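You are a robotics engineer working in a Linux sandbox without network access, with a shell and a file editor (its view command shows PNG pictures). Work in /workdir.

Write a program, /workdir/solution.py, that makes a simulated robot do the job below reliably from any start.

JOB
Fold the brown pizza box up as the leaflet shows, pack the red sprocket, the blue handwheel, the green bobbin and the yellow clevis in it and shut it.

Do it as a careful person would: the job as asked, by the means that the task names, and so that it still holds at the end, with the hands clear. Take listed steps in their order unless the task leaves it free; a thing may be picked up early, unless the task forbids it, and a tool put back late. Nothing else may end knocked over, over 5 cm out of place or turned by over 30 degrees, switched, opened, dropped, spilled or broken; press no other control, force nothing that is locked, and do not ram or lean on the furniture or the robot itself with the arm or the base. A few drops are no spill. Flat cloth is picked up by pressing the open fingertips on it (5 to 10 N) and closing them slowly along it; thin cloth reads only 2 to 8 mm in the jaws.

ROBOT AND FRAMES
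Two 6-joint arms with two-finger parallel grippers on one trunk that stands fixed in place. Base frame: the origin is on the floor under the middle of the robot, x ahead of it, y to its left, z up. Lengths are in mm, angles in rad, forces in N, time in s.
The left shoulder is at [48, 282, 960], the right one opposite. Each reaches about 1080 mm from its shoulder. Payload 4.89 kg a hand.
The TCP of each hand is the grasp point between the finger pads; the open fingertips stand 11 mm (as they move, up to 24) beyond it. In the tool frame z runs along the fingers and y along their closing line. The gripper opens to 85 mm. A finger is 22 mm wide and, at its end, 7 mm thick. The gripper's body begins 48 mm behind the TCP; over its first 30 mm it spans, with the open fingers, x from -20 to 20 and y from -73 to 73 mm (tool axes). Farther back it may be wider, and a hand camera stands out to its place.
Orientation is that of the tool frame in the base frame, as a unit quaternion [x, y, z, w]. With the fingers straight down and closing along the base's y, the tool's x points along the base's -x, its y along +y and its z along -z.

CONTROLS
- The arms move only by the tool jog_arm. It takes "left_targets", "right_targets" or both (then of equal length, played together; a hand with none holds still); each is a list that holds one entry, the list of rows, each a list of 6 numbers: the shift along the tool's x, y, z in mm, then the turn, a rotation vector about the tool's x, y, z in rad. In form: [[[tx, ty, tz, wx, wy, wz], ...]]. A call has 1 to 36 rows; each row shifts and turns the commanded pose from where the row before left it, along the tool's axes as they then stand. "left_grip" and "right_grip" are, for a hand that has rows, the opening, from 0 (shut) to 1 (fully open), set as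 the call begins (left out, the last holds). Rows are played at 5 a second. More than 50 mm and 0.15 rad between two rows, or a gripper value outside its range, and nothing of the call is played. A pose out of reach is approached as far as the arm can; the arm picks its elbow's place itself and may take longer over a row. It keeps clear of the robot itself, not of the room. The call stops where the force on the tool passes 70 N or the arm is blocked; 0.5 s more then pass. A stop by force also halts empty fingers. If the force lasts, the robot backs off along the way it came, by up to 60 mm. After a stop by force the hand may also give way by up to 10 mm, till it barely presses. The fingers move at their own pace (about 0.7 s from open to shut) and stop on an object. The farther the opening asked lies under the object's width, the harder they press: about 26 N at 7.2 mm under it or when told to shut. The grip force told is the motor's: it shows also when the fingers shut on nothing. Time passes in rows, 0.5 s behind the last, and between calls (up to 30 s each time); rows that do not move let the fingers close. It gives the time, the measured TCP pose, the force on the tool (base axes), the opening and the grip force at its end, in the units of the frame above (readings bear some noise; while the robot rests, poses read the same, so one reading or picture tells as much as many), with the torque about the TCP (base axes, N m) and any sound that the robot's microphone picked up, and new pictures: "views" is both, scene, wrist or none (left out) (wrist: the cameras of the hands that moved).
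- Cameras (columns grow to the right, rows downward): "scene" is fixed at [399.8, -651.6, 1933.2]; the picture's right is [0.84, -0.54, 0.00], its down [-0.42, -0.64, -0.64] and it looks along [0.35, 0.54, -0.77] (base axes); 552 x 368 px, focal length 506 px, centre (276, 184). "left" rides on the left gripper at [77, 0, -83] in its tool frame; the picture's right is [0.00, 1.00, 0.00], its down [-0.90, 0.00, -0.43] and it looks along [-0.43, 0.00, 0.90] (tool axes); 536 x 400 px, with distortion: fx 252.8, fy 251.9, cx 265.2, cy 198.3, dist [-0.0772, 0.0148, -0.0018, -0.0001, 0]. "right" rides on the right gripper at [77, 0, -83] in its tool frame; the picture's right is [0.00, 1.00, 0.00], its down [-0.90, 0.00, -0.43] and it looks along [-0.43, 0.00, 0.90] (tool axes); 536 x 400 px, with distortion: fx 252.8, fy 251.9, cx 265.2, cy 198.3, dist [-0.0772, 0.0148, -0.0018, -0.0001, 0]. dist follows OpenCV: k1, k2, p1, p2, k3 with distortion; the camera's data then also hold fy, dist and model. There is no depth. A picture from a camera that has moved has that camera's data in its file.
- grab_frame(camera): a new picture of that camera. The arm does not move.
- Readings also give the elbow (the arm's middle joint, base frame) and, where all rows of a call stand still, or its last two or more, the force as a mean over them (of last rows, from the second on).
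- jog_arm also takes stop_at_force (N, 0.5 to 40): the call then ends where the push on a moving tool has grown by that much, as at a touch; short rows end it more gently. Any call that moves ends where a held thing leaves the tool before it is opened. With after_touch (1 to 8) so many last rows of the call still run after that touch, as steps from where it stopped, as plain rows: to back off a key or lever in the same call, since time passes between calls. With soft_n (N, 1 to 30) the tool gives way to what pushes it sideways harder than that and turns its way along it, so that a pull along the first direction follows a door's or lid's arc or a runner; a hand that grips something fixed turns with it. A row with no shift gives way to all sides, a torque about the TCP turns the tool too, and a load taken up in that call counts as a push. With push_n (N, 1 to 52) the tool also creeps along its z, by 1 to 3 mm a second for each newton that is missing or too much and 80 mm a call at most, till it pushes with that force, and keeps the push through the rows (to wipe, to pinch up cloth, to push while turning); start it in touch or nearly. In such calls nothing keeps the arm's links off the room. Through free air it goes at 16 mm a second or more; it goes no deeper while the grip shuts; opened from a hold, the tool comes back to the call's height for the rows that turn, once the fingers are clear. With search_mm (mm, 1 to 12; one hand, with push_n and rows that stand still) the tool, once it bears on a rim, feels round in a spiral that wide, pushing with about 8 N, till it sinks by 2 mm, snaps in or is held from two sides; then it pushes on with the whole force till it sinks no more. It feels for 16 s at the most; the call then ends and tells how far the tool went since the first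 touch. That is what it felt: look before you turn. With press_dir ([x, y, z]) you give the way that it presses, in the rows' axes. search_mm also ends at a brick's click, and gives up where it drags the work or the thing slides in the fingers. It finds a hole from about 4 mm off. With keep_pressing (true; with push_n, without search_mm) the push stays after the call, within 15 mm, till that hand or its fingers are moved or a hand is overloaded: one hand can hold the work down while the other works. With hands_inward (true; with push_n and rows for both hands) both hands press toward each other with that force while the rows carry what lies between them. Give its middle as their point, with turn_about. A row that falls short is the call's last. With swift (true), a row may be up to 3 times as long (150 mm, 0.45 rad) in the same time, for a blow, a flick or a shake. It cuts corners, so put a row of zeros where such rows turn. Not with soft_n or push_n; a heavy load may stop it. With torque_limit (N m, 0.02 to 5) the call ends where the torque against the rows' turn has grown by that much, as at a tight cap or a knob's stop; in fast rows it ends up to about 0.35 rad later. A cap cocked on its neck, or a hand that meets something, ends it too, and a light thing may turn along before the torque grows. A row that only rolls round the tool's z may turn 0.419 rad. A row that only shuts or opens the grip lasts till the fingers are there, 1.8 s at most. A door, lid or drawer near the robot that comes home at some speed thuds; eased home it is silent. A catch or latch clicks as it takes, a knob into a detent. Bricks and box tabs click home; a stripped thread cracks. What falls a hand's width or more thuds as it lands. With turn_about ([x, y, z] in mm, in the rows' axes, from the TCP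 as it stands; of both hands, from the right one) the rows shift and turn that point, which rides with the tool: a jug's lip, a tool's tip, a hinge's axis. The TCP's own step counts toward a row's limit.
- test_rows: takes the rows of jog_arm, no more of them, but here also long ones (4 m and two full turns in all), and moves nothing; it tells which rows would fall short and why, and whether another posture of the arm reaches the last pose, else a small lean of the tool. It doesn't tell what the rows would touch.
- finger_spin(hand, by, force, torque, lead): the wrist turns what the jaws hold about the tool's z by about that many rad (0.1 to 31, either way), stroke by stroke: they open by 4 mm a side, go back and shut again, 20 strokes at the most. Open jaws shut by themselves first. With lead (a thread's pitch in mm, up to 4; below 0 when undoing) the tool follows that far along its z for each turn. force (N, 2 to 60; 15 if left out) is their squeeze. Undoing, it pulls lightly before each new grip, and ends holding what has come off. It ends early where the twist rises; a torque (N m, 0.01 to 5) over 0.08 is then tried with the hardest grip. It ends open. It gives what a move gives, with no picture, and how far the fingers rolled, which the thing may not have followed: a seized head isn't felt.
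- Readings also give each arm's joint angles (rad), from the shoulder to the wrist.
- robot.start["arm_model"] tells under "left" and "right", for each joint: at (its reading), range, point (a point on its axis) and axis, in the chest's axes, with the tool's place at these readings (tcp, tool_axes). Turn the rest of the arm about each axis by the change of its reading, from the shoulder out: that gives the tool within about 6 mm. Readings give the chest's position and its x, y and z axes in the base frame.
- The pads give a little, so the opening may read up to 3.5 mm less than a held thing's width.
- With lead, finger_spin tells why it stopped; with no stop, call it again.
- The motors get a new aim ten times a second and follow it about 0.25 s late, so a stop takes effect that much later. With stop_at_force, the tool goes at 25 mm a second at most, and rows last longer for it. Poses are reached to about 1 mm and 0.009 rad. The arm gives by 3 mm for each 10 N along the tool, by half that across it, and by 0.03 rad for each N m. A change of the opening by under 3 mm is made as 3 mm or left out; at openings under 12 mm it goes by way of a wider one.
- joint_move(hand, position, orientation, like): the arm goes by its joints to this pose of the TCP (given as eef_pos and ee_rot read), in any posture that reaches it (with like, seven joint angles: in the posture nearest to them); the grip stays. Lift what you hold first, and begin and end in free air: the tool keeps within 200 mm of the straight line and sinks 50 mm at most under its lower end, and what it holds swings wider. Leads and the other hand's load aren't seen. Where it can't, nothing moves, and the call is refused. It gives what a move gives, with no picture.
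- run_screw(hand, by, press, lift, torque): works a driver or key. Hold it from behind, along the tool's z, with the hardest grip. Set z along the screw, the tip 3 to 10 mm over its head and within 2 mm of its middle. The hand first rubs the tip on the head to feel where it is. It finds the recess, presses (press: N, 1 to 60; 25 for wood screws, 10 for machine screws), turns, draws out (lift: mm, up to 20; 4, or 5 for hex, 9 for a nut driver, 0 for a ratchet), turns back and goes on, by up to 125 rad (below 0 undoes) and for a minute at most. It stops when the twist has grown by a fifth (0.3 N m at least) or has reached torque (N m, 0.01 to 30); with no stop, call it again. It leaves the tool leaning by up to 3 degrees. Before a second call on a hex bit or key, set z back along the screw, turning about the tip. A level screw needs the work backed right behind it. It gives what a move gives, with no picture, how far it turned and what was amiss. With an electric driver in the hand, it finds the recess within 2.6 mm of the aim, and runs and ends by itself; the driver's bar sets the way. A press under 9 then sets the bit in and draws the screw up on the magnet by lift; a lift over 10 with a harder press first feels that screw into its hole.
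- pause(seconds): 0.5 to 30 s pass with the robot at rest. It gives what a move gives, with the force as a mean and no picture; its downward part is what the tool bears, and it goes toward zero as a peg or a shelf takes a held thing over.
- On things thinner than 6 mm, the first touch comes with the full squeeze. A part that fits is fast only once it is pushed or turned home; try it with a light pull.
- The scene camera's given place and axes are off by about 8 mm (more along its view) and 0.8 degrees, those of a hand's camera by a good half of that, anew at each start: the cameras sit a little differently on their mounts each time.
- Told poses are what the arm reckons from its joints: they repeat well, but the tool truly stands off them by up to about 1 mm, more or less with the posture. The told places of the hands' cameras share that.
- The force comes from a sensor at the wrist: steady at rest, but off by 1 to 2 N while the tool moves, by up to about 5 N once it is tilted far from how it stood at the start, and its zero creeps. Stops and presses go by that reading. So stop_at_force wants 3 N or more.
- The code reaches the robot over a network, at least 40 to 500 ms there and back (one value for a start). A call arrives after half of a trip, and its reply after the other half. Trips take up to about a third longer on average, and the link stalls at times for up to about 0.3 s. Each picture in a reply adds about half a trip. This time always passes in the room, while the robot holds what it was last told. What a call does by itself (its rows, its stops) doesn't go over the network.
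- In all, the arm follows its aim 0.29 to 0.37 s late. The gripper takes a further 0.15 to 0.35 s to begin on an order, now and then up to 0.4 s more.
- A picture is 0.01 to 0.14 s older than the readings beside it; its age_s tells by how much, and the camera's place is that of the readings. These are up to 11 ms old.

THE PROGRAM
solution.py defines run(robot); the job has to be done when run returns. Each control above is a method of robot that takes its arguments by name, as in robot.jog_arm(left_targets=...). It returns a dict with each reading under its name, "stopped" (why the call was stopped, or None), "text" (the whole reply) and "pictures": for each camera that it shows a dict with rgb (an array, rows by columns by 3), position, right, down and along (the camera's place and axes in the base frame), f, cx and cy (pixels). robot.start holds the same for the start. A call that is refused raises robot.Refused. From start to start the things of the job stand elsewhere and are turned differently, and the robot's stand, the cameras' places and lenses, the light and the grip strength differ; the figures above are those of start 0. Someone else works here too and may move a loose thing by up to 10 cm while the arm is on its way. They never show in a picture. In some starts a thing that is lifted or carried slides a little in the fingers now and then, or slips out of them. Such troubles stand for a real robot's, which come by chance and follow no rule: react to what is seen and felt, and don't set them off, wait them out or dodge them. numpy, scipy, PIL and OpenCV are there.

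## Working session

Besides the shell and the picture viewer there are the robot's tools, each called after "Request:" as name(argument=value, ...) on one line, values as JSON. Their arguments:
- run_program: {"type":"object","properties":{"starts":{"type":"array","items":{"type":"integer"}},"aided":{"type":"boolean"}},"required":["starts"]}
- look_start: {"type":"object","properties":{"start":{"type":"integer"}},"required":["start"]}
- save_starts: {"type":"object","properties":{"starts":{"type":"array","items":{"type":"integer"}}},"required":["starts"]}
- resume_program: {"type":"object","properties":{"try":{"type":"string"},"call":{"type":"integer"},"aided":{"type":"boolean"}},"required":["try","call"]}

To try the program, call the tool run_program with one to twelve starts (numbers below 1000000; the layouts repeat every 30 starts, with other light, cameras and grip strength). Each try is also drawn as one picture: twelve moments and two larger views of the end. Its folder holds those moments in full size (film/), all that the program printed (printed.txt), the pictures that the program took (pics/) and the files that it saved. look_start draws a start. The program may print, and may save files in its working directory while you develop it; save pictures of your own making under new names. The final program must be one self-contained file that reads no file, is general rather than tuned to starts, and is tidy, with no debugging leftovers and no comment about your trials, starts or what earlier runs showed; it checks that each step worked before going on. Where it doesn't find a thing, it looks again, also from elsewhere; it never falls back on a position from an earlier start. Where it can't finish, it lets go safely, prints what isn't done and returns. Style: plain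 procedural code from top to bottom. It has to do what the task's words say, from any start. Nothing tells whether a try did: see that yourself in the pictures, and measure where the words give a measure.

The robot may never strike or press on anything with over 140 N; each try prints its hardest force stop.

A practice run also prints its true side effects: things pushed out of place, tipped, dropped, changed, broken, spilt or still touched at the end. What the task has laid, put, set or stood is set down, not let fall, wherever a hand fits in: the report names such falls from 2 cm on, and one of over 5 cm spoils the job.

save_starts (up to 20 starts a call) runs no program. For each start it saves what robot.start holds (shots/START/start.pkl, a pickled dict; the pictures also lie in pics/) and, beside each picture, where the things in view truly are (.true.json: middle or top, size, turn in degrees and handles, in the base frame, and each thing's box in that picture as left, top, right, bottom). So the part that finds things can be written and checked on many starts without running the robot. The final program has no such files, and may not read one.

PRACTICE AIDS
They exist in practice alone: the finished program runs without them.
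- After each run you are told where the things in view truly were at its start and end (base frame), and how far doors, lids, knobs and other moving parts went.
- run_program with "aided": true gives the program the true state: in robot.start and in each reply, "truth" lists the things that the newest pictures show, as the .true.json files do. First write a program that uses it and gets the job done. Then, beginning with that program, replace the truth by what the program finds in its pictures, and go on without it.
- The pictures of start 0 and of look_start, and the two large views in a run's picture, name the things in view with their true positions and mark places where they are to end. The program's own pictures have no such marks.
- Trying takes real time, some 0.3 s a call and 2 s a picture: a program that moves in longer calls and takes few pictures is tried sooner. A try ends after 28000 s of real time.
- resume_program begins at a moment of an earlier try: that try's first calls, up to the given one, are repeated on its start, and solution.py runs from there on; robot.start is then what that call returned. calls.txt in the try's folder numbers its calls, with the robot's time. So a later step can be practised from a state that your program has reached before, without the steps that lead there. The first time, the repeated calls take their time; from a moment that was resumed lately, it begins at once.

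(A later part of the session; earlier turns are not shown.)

```bash
cd /workdir
tail -22 runs/041_start197/log.txt | cut -c1-170; tail -32 runs/041_start197/calls.txt | awk '{printf "%s %s %s; ",$1,$2,substr($4,1,4)}'
```

```text
    parts y 0.88 [ 1 -1]
    parts y 0.89 [1 0]
Trouble while packing the yellow clevis: stopped in row 27 (right hand): the held thing left the tool; the commanded pose is now the measured one
30  902s packing the yellow clevis q0.97 [756.3 172.3  89.8] e[-1  0  0]
    parts r 0.86 [-2  2] b 0.82 [1 3] g 0.94 [ 1 -3] y 0.87 [  4 -37]
31  923s packing the yellow clevis q0.99 [757.9 235.2  87.8] e[-1  0  0]
    parts r 0.87 [-1  1] b 0.83 [ 1 -2] g 0.95 [ 1 -2] y 0.90 [ 0 -5]
    parts y 0.62 [-4  2]
33  959s packing the yellow clevis q0.96 [732.7 285.1 102.6] e[0 0 1]
    parts r 0.91 [-1  1] b 0.76 [-1 -2] g 0.94 [ 1 -3] y 0.88 [ 0 -5]
    parts y 0.72 [-4  1]
35  995s packing the yellow clevis q0.97 [713.7 328.4 105.3] e[ 0 -1  0]
    parts r 0.91 [-1  2] b 0.77 [ 0 -2] g 0.95 [ 1 -3] y 0.90 [ 0 -5]
    parts y 0.71 [-3  1]
37 1033s packing the yellow clevis q0.98 [692.  369.7 107.8] e[-1  0  0]
    parts r 0.91 [-1  1] b 0.81 [ 0 -2] g 0.95 [ 1 -2] y 0.90 [ 1 -4]
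    parts y 0.70 [-2  2]
39 1069s packing the yellow clevis q0.55 [692.  369.7 107.8] e[ -71 -242  -90]
40 1078s packing the yellow clevis q0.55 [692.  369.7 107.8] e[ -71 -242  -90]
41 1085s packing the yellow clevis q0.55 [692.  369.7 107.8] e[ -71 -242  -90]
42 1091s packing the yellow clevis q0.55 [692.  369.7 107.8] e[ -71 -242  -90]
Not done: the box could not be found
399 1025.9 jog_; 400 1030.8 jog_; 401 1033.0 jog_; 402 1033.1 grab; 403 1033.4 grab; 404 1036.7 jog_; 405 1042.1 jog_; 406 1043.3 jog_; 407 1043.4 grab; 408 1044.5 jog_; 409 1046.7 jog_; 410 1053.0 jog_; 411 1055.6 jog_; 412 1058.4 jog_; 413 1060.2 jog_; 414 1062.3 jog_; 415 1067.2 jog_; 416 1069.4 jog_; 417 1069.5 grab; 418 1069.9 grab; 419 1076.7 jog_; 420 1078.4 jog_; 421 1078.6 grab; 422 1078.9 grab; 423 1083.2 jog_; 424 1085.0 jog_; 425 1085.1 grab; 426 1085.4 grab; 427 1089.9 jog_; 428 1091.7 jog_; 429 1091.8 grab; 430 1092.2 grab; 
```

View /workdir/runs/041_start197/film.png

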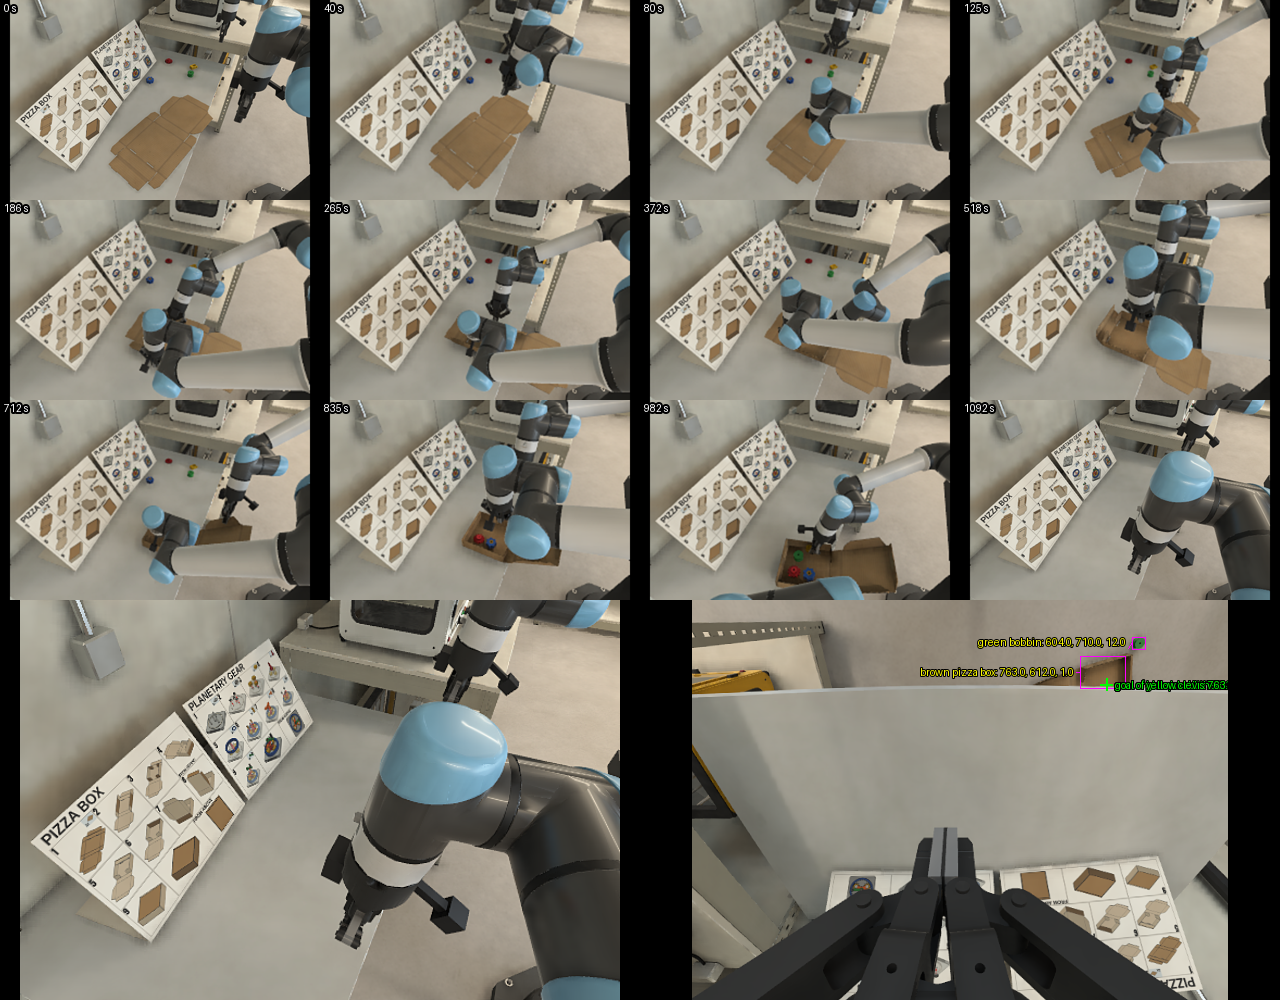

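```bash
cd /workdir && wc -l src/*.py && cat src/e_pack.py
```

```text
  275 src/a_core.py
   47 src/b_model.py
  330 src/c_vision.py
  286 src/d_steps.py
  130 src/e_pack.py
   75 src/f_shut.py
   82 src/fake.py
  120 src/g_main.py
   18 src/y_dev.py
   41 src/z_log.py
   36 src/z_truth.py
 1440 total


# ---------------------------------------------------------------- packing

def packed(name):
    """Whether the part is seen in the tray, clear of where the lid's wings and flap will come."""
    (x, y, _), r = in_box([*S['parts'][name][:2], 0]), PARTS[name].long / 2
    return name in S['in sight'] and abs(x) + r < 85 and r - 82 < y < 93 - r


def cramped():
    """Whether a part lies so near to the box that the hand has no room."""
    return beside_parts(S['c'][0], 160)[1] > S['c'][1] + 10


def slanted(p, heading, lean, width):
    """The pose of the right hand, camera uppermost, whose pads hold a part that stands at p."""
    d = np.array([cos(heading), sin(heading), 0])
    R = frame(d * sin(lean) - UP * cos(lean), d)
    return p + UP * (3 + 11 * sin(lean) + 9 * cos(lean)) - R[:, 2] * (tip_length(width) - 9), R


def room(pose, width, name):
    """How far the right hand and its wrist keep from the box's walls and from all parts but the named one."""
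    up = np.arange(0, 90, 5)
    out = np.interp(up, [0, 18, 25, 43, 70, 90], [width / 2 + 7, width / 2 + 8, width / 2 + 13, width / 2 + 23, 72, 75])
    hand = [(x, s * y, tip_length(width) - z) for x in (-11, 0, 11) for s in (1, -1) for y, z in zip(out, up)]
    last, middle = wrist_joints('right', pose)
    points = np.vstack([pose[0] + np.array(hand + [(80, 0, -92), (-10, 0, -110), (0, 0, -170)]) @ pose[1].T,
                        np.linspace(last, last + 1.2 * (middle - last), 4)])
    radii, gaps = np.r_[np.zeros(len(hand)), 26, [52] * 6], []
    for panel, (R, t) in folded(S['fold']).items():
        if panel != 'floor':
            q, outline = (in_box(points) - t) @ R, np.array(PANELS[panel][3])
            beyond = np.maximum(0, np.maximum(outline.min(0) - q[:, :2], q[:, :2] - outline.max(0)))
            gaps.append(np.linalg.norm(np.c_[beyond, q[:, 2] - CARD / 2], axis=1) - CARD / 2)
    for other, part in S['parts'].items():
        if other != name:
            beside = np.linalg.norm(points[:, :2] - part[:2], axis=1) - PARTS[other].long / 2
            gaps.append(np.maximum(beside, points[:, 2] - S['table'] - 30))
    return (np.array(gaps) - radii).min()


def least_lean(p, heading, width, least=0):
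    """The least lean at which the right hand reaches p, or None."""
    for lean in range(least, 55, 3):
        if stretch('right', slanted(p, heading, lean, width)) < STRETCH + np.clip(lean - 15, 0, 28):
            return lean


def plan_grasp(name):
    """The heading, lean and width of the best grasp; it leans as much as the way to the box will need."""
    long, short = PARTS[name].long, PARTS[name].short
    part, options = S['parts'][name], []
    p, q = np.r_[part[:2], S['table']], world([*PARTS[name].spot, 40])
    for off in range(-120, -14, 5):
        heading = bearing('right', p) + off
        turn = (heading - part[2] + 45) % 180 - 45
        width = short if turn < 45 else long
        askew = abs((turn + 45) % 90 - 45) * (long != short)
        lean = least_lean(p, heading, width, least_lean(q, bearing('right', q) - 22, width) or 0)
        if lean is not None:
            pose = slanted(p, heading, lean, width)
            too_far = max(0, (pose[0] + pose[1] @ [100, 0, -90])[0] - S['edge'] - 430)
            awkward = .05 * abs(off + 30) + 15 * (width > short)
            options.append((lean + 1.5 * askew + awkward + too_far - 8 * min(6, room(pose, width + 24, name)), heading, lean, width))
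    if not options:
        raise Trouble('the %s is out of reach' % name)
    return min(options)[1:]


def plan_release(name, lean, width):
    """The pose that sets the part down at its spot in the box, or near it if another part lies there.

    A hand that leans far is set up to 15 degrees straighter, so that its wrist keeps off the lid.
    """
    def pose_at(spot):
        q = world([*spot, CARD])
        heading = bearing('right', q) - 22
        return slanted(q, heading, least_lean(q, heading, width, max(lean - 15, min(lean, 24))) or lean, width)

    def cost(spot):
        gaps = [np.linalg.norm(world([*spot, 0])[:2] - part[:2]) - (PARTS[other].long + PARTS[name].long) / 2
                for other, part in S['parts'].items() if other != name]
        return np.linalg.norm(np.subtract(spot, PARTS[name].spot)) - 30 * min(4, room(pose_at(spot), width + 10, name), *gaps)
    nearby = [np.add(PARTS[name].spot, (x, y)) for x in (-3, 0, 3) for y in (-3, 0, 3)]
    return pose_at(min(nearby + [(x, y) for x in range(-48, 49, 12) for y in range(-48, 55, 12)], key=cost))


def pick(name):
    """Hover over the part until it is seen where it is expected, then take it."""
    for _ in range(5):
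        if cramped():
            raise Trouble('a part lies too near to the box')
        expected = S['parts'][name].copy()
        heading, lean, width = plan_grasp(name)
        travel({'right': moved(slanted(np.r_[expected[:2], S['table']], heading, lean, width), 55 * UP)}, 200, {'right': width + 24})
        move({'right': S['aim']['right']}, rest=1)
        if not see_parts([take_view('right')], [name]):
            search('the ' + name, lambda views: name in see_parts(views))
            park('left')
            continue
        part = S['parts'][name]
        if np.linalg.norm(part[:2] - expected[:2]) < 12 and abs(wrap(2 * (part[2] - expected[2]))) < 20:
            break
    else:
        raise Trouble('the %s is not where it was seen' % name)
    pose = slanted(np.r_[part[:2], S['table']], heading, lean, width)
    move({'right': moved(pose, 35 * UP)})
    if move({'right': pose}, 12, stop_at_force=8):
        raise Trouble('the hand came down on something')
    set_grip('right', 0)
    if not 15 < opening('right') < PARTS[name].long + 6:
        set_grip('right', 85)
        raise Trouble('the hand has no proper hold on the ' + name)
    return pose, lean, width


def pack(name):
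    if cramped():
        return drag(beside_parts(S['c'][0]))
    park('left')
    taken, lean, width = pick(name)
    release = plan_release(name, lean, width)
    S['carrying'] = True
    move({'right': [moved(taken, 75 * UP), moved(release, 75 * UP), moved(release, 22 * UP)]}, 25)
    move({'right': moved(release, -6 * UP)}, 3, stop_at_force=3)
    S['carrying'] = False
    set_grip('right', opening('right') + 11)
    move({'right': moved(release, 90 * UP)}, 15)
```

```bash
cd /workdir && cat src/g_main.py && cat src/a_core.py
```

```text
# ---------------------------------------------------------------- the job

def let_go():
    """After trouble: open a hand that pinches the card and draw it back."""
    take_stand(HANDS)
    S['carrying'] = False
    for h in HANDS:
        if 1.5 < opening(h) < 12:
            set_grip(h, 30)
        p, R = S['aim'][h]
        move({h: (p - 30 * R[:, 2], R)}, 10)


def attempt(what, action, expected, done, tries=3):
    """Do a step and look at the result, again if need be; expected tells what the step should make of the box."""
    for _ in range(tries):
        try:
            action()
        except Trouble as trouble:
            print('Trouble while %s: %s' % (what, trouble))
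            let_go()
        look(expected)
        if done():
            return
    raise Trouble(what + ' did not work')


def bent(least, *names):
    return lambda: all(S['fold'][name] > least for name in names)


def pair(name, angle):
    return {h + ' ' + name: angle for h in HANDS}


def survey():
    """Find the blank, the parts and the table."""
    def all_parts(views):
        return len(see_parts(views)) == len(PARTS)
    views = search('the blank with the four parts', lambda views: all_parts(views) and see_box(views[-2:], {}))
    feel_table()
    if not all_parts(views):
        search('one of the parts', all_parts)
    calibrate()


def bring_to(place):
    def there():
        return np.linalg.norm(S['c'][:2] - place) < 7
    if not there():
        attempt('sliding the box', lambda: drag(place), dict(zip('xy', place)), there, 5)


def place_blank():
    for _ in range(3):
        bring_to(turning_place())
        attempt('turning the blank', swing, {'yaw': S['yaw'] + wrap(90 - S['yaw']), 'lid': -8}, lambda: True)
        if abs(wrap(S['yaw'] - 90)) < 5:
            return bring_to(beside_parts(S['edge'] + OVERHANG))
    raise Trouble('turning the blank did not work')


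def fold_tray():
    for h in HANDS:
        side = h + ' side'
        attempt('lifting the ' + side, lambda: buckle_side(h), {side: 24}, bent(12, side))
        attempt('folding the ' + side, lambda: fold_side(h), {side: 82}, bent(70, side))
    for end in ('back', 'front'):
        for h in HANDS:
            ear = '%s %s ear' % (h, end)
            attempt('folding the ' + ear, lambda: fold_ear(h, end), {ear: 85}, bent(65, ear))
    attempt('squaring the sides', square_sides, pair('side', 82), bent(74, 'left side', 'right side'))
    attempt('raising the front wall', raise_front, {'front': 50}, bent(35, 'front'))
    attempt('bending the inner wall', curl_front, {'front': 51, 'top': 2, 'inner': 44}, bent(28, 'inner'))
    tray = {'front': 89.3, 'top': 92, 'inner': 87, **pair('side', 89.5), **pair('front ear', 90)}
    attempt('locking the front wall', lock_front, tray, lambda: S['locked'] and S['fold']['front'] > 82)
    S['fold'].update(tray)
    S['spread'] = {name: spread for name, spread in S['spread'].items() if name not in tray}


def fold_lid():
    attempt('raising the back wall', raise_back, {'back': 34, 'lid': 0}, bent(18, 'back'))
    bring_to(beside_parts(max(S['c'][0], 745)))
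    for h in HANDS:
        attempt('folding the %s wing' % h, lambda: fold_wing(h), {h + ' wing': 68}, bent(55, h + ' wing'))
    attempt('folding the flap', fold_flap, {'flap': 68}, bent(55, 'flap'))


def pack_parts():
    for name in [*PARTS] * 2:
        if not packed(name):
            attempt('packing the ' + name, lambda: pack(name), {}, lambda: packed(name), 6)


def shut_box():
    attempt('lowering the lid', lower_lid, {'back': 90, 'lid': 66, **pair('wing', 87), **pair('back ear', 90)}, bent(55, 'lid'))
    attempt('tucking the flap in', tuck_flap, {'lid': 80, 'flap': 95}, bent(76, 'lid', 'flap'))
    attempt('pressing the lid home', press_lid, {'lid': 90, 'flap': 92, **pair('wing', 88)},
            lambda: S['flush'] and S['fold']['lid'] > 86 and bent(72, 'flap', 'left wing', 'right wing')())


def run(robot):
    S.update(robot=robot, heard='', table=740., span=(500, 1150), mount={key: 0. for key in MOUNT_SPREAD}, like={},
             spread={**PLACE_SPREAD, **MOUNT_SPREAD},
             fold={name: 0. for name in CREASES}, parts={}, carrying=False, locked=False, flush=False)
    note(robot.start)
    S['aim'] = {h: measured(h) for h in HANDS}
    set_box(800, 200, 0)
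    try:
        survey()
        place_blank()
        fold_tray()
        fold_lid()
        pack_parts()
        shut_box()
        print('The box is folded, packed and shut.')
    except Trouble as trouble:
        print('Not done: %s' % trouble)
"""Fold the pizza box, pack the four parts in it and shut it.

Lengths are in mm, angles in degrees.  The box frame has its origin on the table under the middle of the
box's floor, y toward the lid and z up.  The box is worked on with its lid toward the robot, so that +x is
the left arm's side.  A pose is a pair (position, rotation matrix) in the robot's base frame.
"""
from collections import namedtuple

import cv2
import numpy as np
from scipy.spatial.transform import Rotation

HANDS = ('left', 'right')
SIDE = {'left': 1, 'right': -1}
OTHER = {'left': 'right', 'right': 'left'}
UP = np.array([0., 0., 1.])
FINGERS_DOWN = np.diag([-1., 1., -1.])
TIP = (0, 0, 24)      # the end of the shut fingers in the tool frame
STRETCH = 785         # the longest comfortable way from shoulder to wrist
S = {}                # what is known of the robot and the things


class Trouble(Exception):
    """A step did not go as it should."""


# ---------------------------------------------------------------- small geometry

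def sin(a):
    return np.sin(np.radians(a))


def cos(a):
    return np.cos(np.radians(a))


def tan(a):
    return np.tan(np.radians(a))


def wrap(a):
    return (a + 180) % 360 - 180


def unit(v):
    return np.array(v, float) / np.linalg.norm(v)


def turned(axis, angle):
    return cv2.Rodrigues(unit(axis) * np.radians(angle))[0]


def frame(z, x):
    """The rotation with this z axis whose x axis is nearest to x."""
    z = unit(z)
    x = unit(x - z * (z @ x))
    return np.column_stack([x, np.cross(z, x), z])


def set_box(x, y, yaw):
    S['c'], S['B'], S['yaw'] = np.array([x, y, S['table']]), turned(UP, yaw), yaw


def world(p):
    return S['c'] + np.array(p, float) @ S['B'].T


def in_box(p):
    return (np.array(p, float) - S['c']) @ S['B']


# ---------------------------------------------------------------- poses of the hands

def tip_length(width):
    """How far the fingertips stand beyond the TCP at this opening."""
    return 24 - 13 * (width / 85) ** 2.7


def from_shoulder(h, p):
    return np.array([p[0] - 60, p[1] - 420 * SIDE[h], 0])


def bearing(h, p):
    """The heading of the arm's plane when its wrist is at p."""
    d = from_shoulder(h, p)
    return np.degrees(np.arctan2(d[1], d[0]) + SIDE[h] * np.arcsin(min(1, 134 / np.linalg.norm(d))))


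def wrist_joints(h, pose):
    """Where the wrist's last and middle joints lie."""
    p, R = pose
    last = p - 242 * R[:, 2]
    return last, last + 100 * unit(np.cross(np.cross(UP, from_shoulder(h, last)), R[:, 2]))


def stretch(h, pose):
    """The distance from the shoulder to the wrist."""
    middle = wrist_joints(h, pose)[1]
    return np.hypot(np.linalg.norm(from_shoulder(h, middle)), middle[2] - 960)


def at(p, z, x, point=TIP):
    """The pose that puts this point of the tool at p, with the tool's axes z and x (all in the box frame)."""
    R = S['B'] @ frame(z, x)
    return world(p) - R @ point, R


def reaching(h, p, z, x, point=TIP):
    """The same, but leaning toward the shoulder as far as the arm's reach demands."""
    away = unit(from_shoulder(h, world(p))) @ S['B']
    for lean in range(0, 56, 2):
        pose = at(p, unit(z) + tan(lean) * away, x, point)
        if stretch(h, pose) < STRETCH:
            break
    return pose


def moved(pose, d):
    return pose[0] + S['B'] @ d, pose[1]


def shifted(h, d):
    return moved(S['aim'][h], d)


def measured(h):
    r = S['reply']
    return np.array(r[h + '_eef_pos'], float), Rotation.from_quat(r[h + '_ee_rot']).as_matrix()


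def fingertip(h, point=TIP):
    p, R = measured(h)
    return p + R @ point


def opening(h):
    return S['reply'][h + '_grip_width']


def lean_and_spin(h, pose):
    """A hand's attitude as a lean (two numbers) and a spin, counted so that the last joint stays in its range."""
    p, R = pose
    axis = np.cross(-UP, R[:, 2])
    size = np.linalg.norm(axis)
    lean = axis / max(size, 1e-9) * np.arctan2(size, -R[2, 2])
    M = Rotation.from_rotvec(-lean).as_matrix() @ R @ FINGERS_DOWN
    limit = np.radians(180 + bearing(h, p - 242 * R[:, 2]))
    return np.array([lean[0], lean[1], (np.arctan2(M[1, 0], M[0, 0]) - limit) % (2 * np.pi) + limit - 2 * np.pi])


def turning(h, a, b):
    """The attitudes between two poses as a function of 0..1, and the size of the turn in rad."""
    direct = Rotation.from_matrix(a[1].T @ b[1]).as_rotvec()
    first = lean_and_spin(h, a)
    change = lean_and_spin(h, b) - first
    if np.linalg.norm(direct) < .7 and abs(change[2]) < 3:
        return lambda u: a[1] @ Rotation.from_rotvec(direct * u).as_matrix(), np.linalg.norm(direct)

    def attitude(u):
        x, y, spin = first + change * u
        return (Rotation.from_rotvec([x, y, 0]) * Rotation.from_rotvec([0, 0, spin])).as_matrix() @ FINGERS_DOWN
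    return attitude, np.hypot(change[0], change[1]) + abs(change[2])


# ---------------------------------------------------------------- moving

def note(reply):
    S['reply'] = reply
    S['heard'] += reply.get('heard') or ''
    return reply


def wait(seconds):
    note(S['robot'].pause(seconds=seconds))


def take_stand(hands):
    """Make the hands' aims what they now are, allowing for the give of the arm."""
    for h in hands:
        p, R = measured(h)
        force = np.array(S['reply'][h + '_force'])
        S['aim'][h] = (p - .3 * force * (np.linalg.norm(force) > 2.5), R)


def move(ways, step=40, turn=.13, grip=None, rest=0, **options):
    """Take each hand through its pose or list of poses, in rows of at most step mm and turn rad.

    grip gives openings in mm, rest a number of still rows at the end.  Returns whether a touch ended the move.
    """
    ways = {h: [S['aim'][h]] + (w if isinstance(w, list) else [w]) for h, w in ways.items()}
    paths = {h: [w[0]] for h, w in ways.items()}
    for i in range(1, max(len(w) for w in ways.values())):
        legs = {h: (w[min(i, len(w)) - 1], w[min(i, len(w) - 1)]) for h, w in ways.items()}
        turns = {h: turning(h, a, b) for h, (a, b) in legs.items()}
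        n = int(np.ceil(max(max(np.linalg.norm(b[0] - a[0]) / step, turns[h][1] / turn, 1e-3) for h, (a, b) in legs.items())))
        for h, (a, b) in legs.items():
            paths[h] += [(a[0] + (b[0] - a[0]) * u, turns[h][0](u)) for u in np.arange(1, n + 1) / n]
    for path in paths.values():
        path += [path[-1]] * rest
    done, total = 0, len(path) - 1
    while done < total:
        call = {h + '_grip': min(1., width / 85) for h, width in (grip or {}).items()}
        for h, path in paths.items():
            poses = [S['aim'][h]] + path[done + 1:done + 37]
            call[h + '_targets'] = [[np.r_[R.T @ (q - p), Rotation.from_matrix(R.T @ Q).as_rotvec()].tolist()
                                     for (p, R), (q, Q) in zip(poses, poses[1:])]]
            S['aim'][h] = poses[-1]
        try:
            reply = note(S['robot'].jog_arm(**call, **options))
        except S['robot'].Refused as refusal:
            take_stand(paths)
            raise Trouble('a move was refused: %s' % refusal)
        stop = reply['stopped'] or next((key for key in reply if 'out of reach' in key), '')
        if stop or 'push_n' in options:
            take_stand(paths)
        if 'as much as was asked' in stop:
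            return True
        if 'left the tool' in stop and not S['carrying']:
            done += int(stop.split('row ')[1].split()[0])
            return move({h: path[min(done, total):] for h, path in paths.items()}, 49, .149, grip, **options)
        if stop:
            raise Trouble(stop)
        done += 36
    return False


def raised(h, pose, z):
    """The pose lifted to at least this height, and drawn toward the shoulder if it is then out of reach."""
    p, R = np.r_[pose[0][:2], max(z, pose[0][2])], pose[1]
    while stretch(h, (p, R)) > max(STRETCH + 15, stretch(h, pose)):
        p = p - 3 * unit(from_shoulder(h, p))
    return p, R


def travel(goals, height=150, grip=None):
    """Go up to this height over the table, across, and down to the goals."""
    ways = {}
    for h, (q, Q) in goals.items():
        p, R = S['aim'][h]
        z = max(S['table'] + height, min(p[2], q[2]))
        ways[h] = [raised(h, (p, R), z), raised(h, (q, Q), z), (q, Q)]
    move(ways, 45, .145, grip)


def set_grip(h, width):
    move({h: S['aim'][h]}, grip={h: width}, rest=3)


def downward(h):
    return (-UP @ S['aim'][h][1]).tolist()


def touch(h, way, step=40):
    """Move by way (box frame) until the hand meets something."""
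    if not move({h: shifted(h, way)}, step, stop_at_force=4):
        raise Trouble('the %s hand found nothing to touch' % h)


def press(h, force):
    """Come down on what lies under the fingertips and keep pressing on it."""
    touch(h, [0, 0, -40])
    move({h: S['aim'][h]}, rest=3, push_n=force, keep_pressing=True, press_dir=downward(h))


def hold_down(h, p, out, back, camera=None, force=25):
    """Hold the box down at p with the shut fingers, leaning outward and back to leave room for the other hand."""
    s = SIDE[h]
    pose = reaching(h, np.add(p, [0, 0, 22]), [-s * tan(out), -tan(back), -1], camera or [s, 0, 0])
    travel({h: pose}, grip={h: 0})
    press(h, force)


def lift(hands, by):
    move({h: shifted(h, [0, 0, by]) for h in hands}, rest=1)
    take_stand(hands)
```

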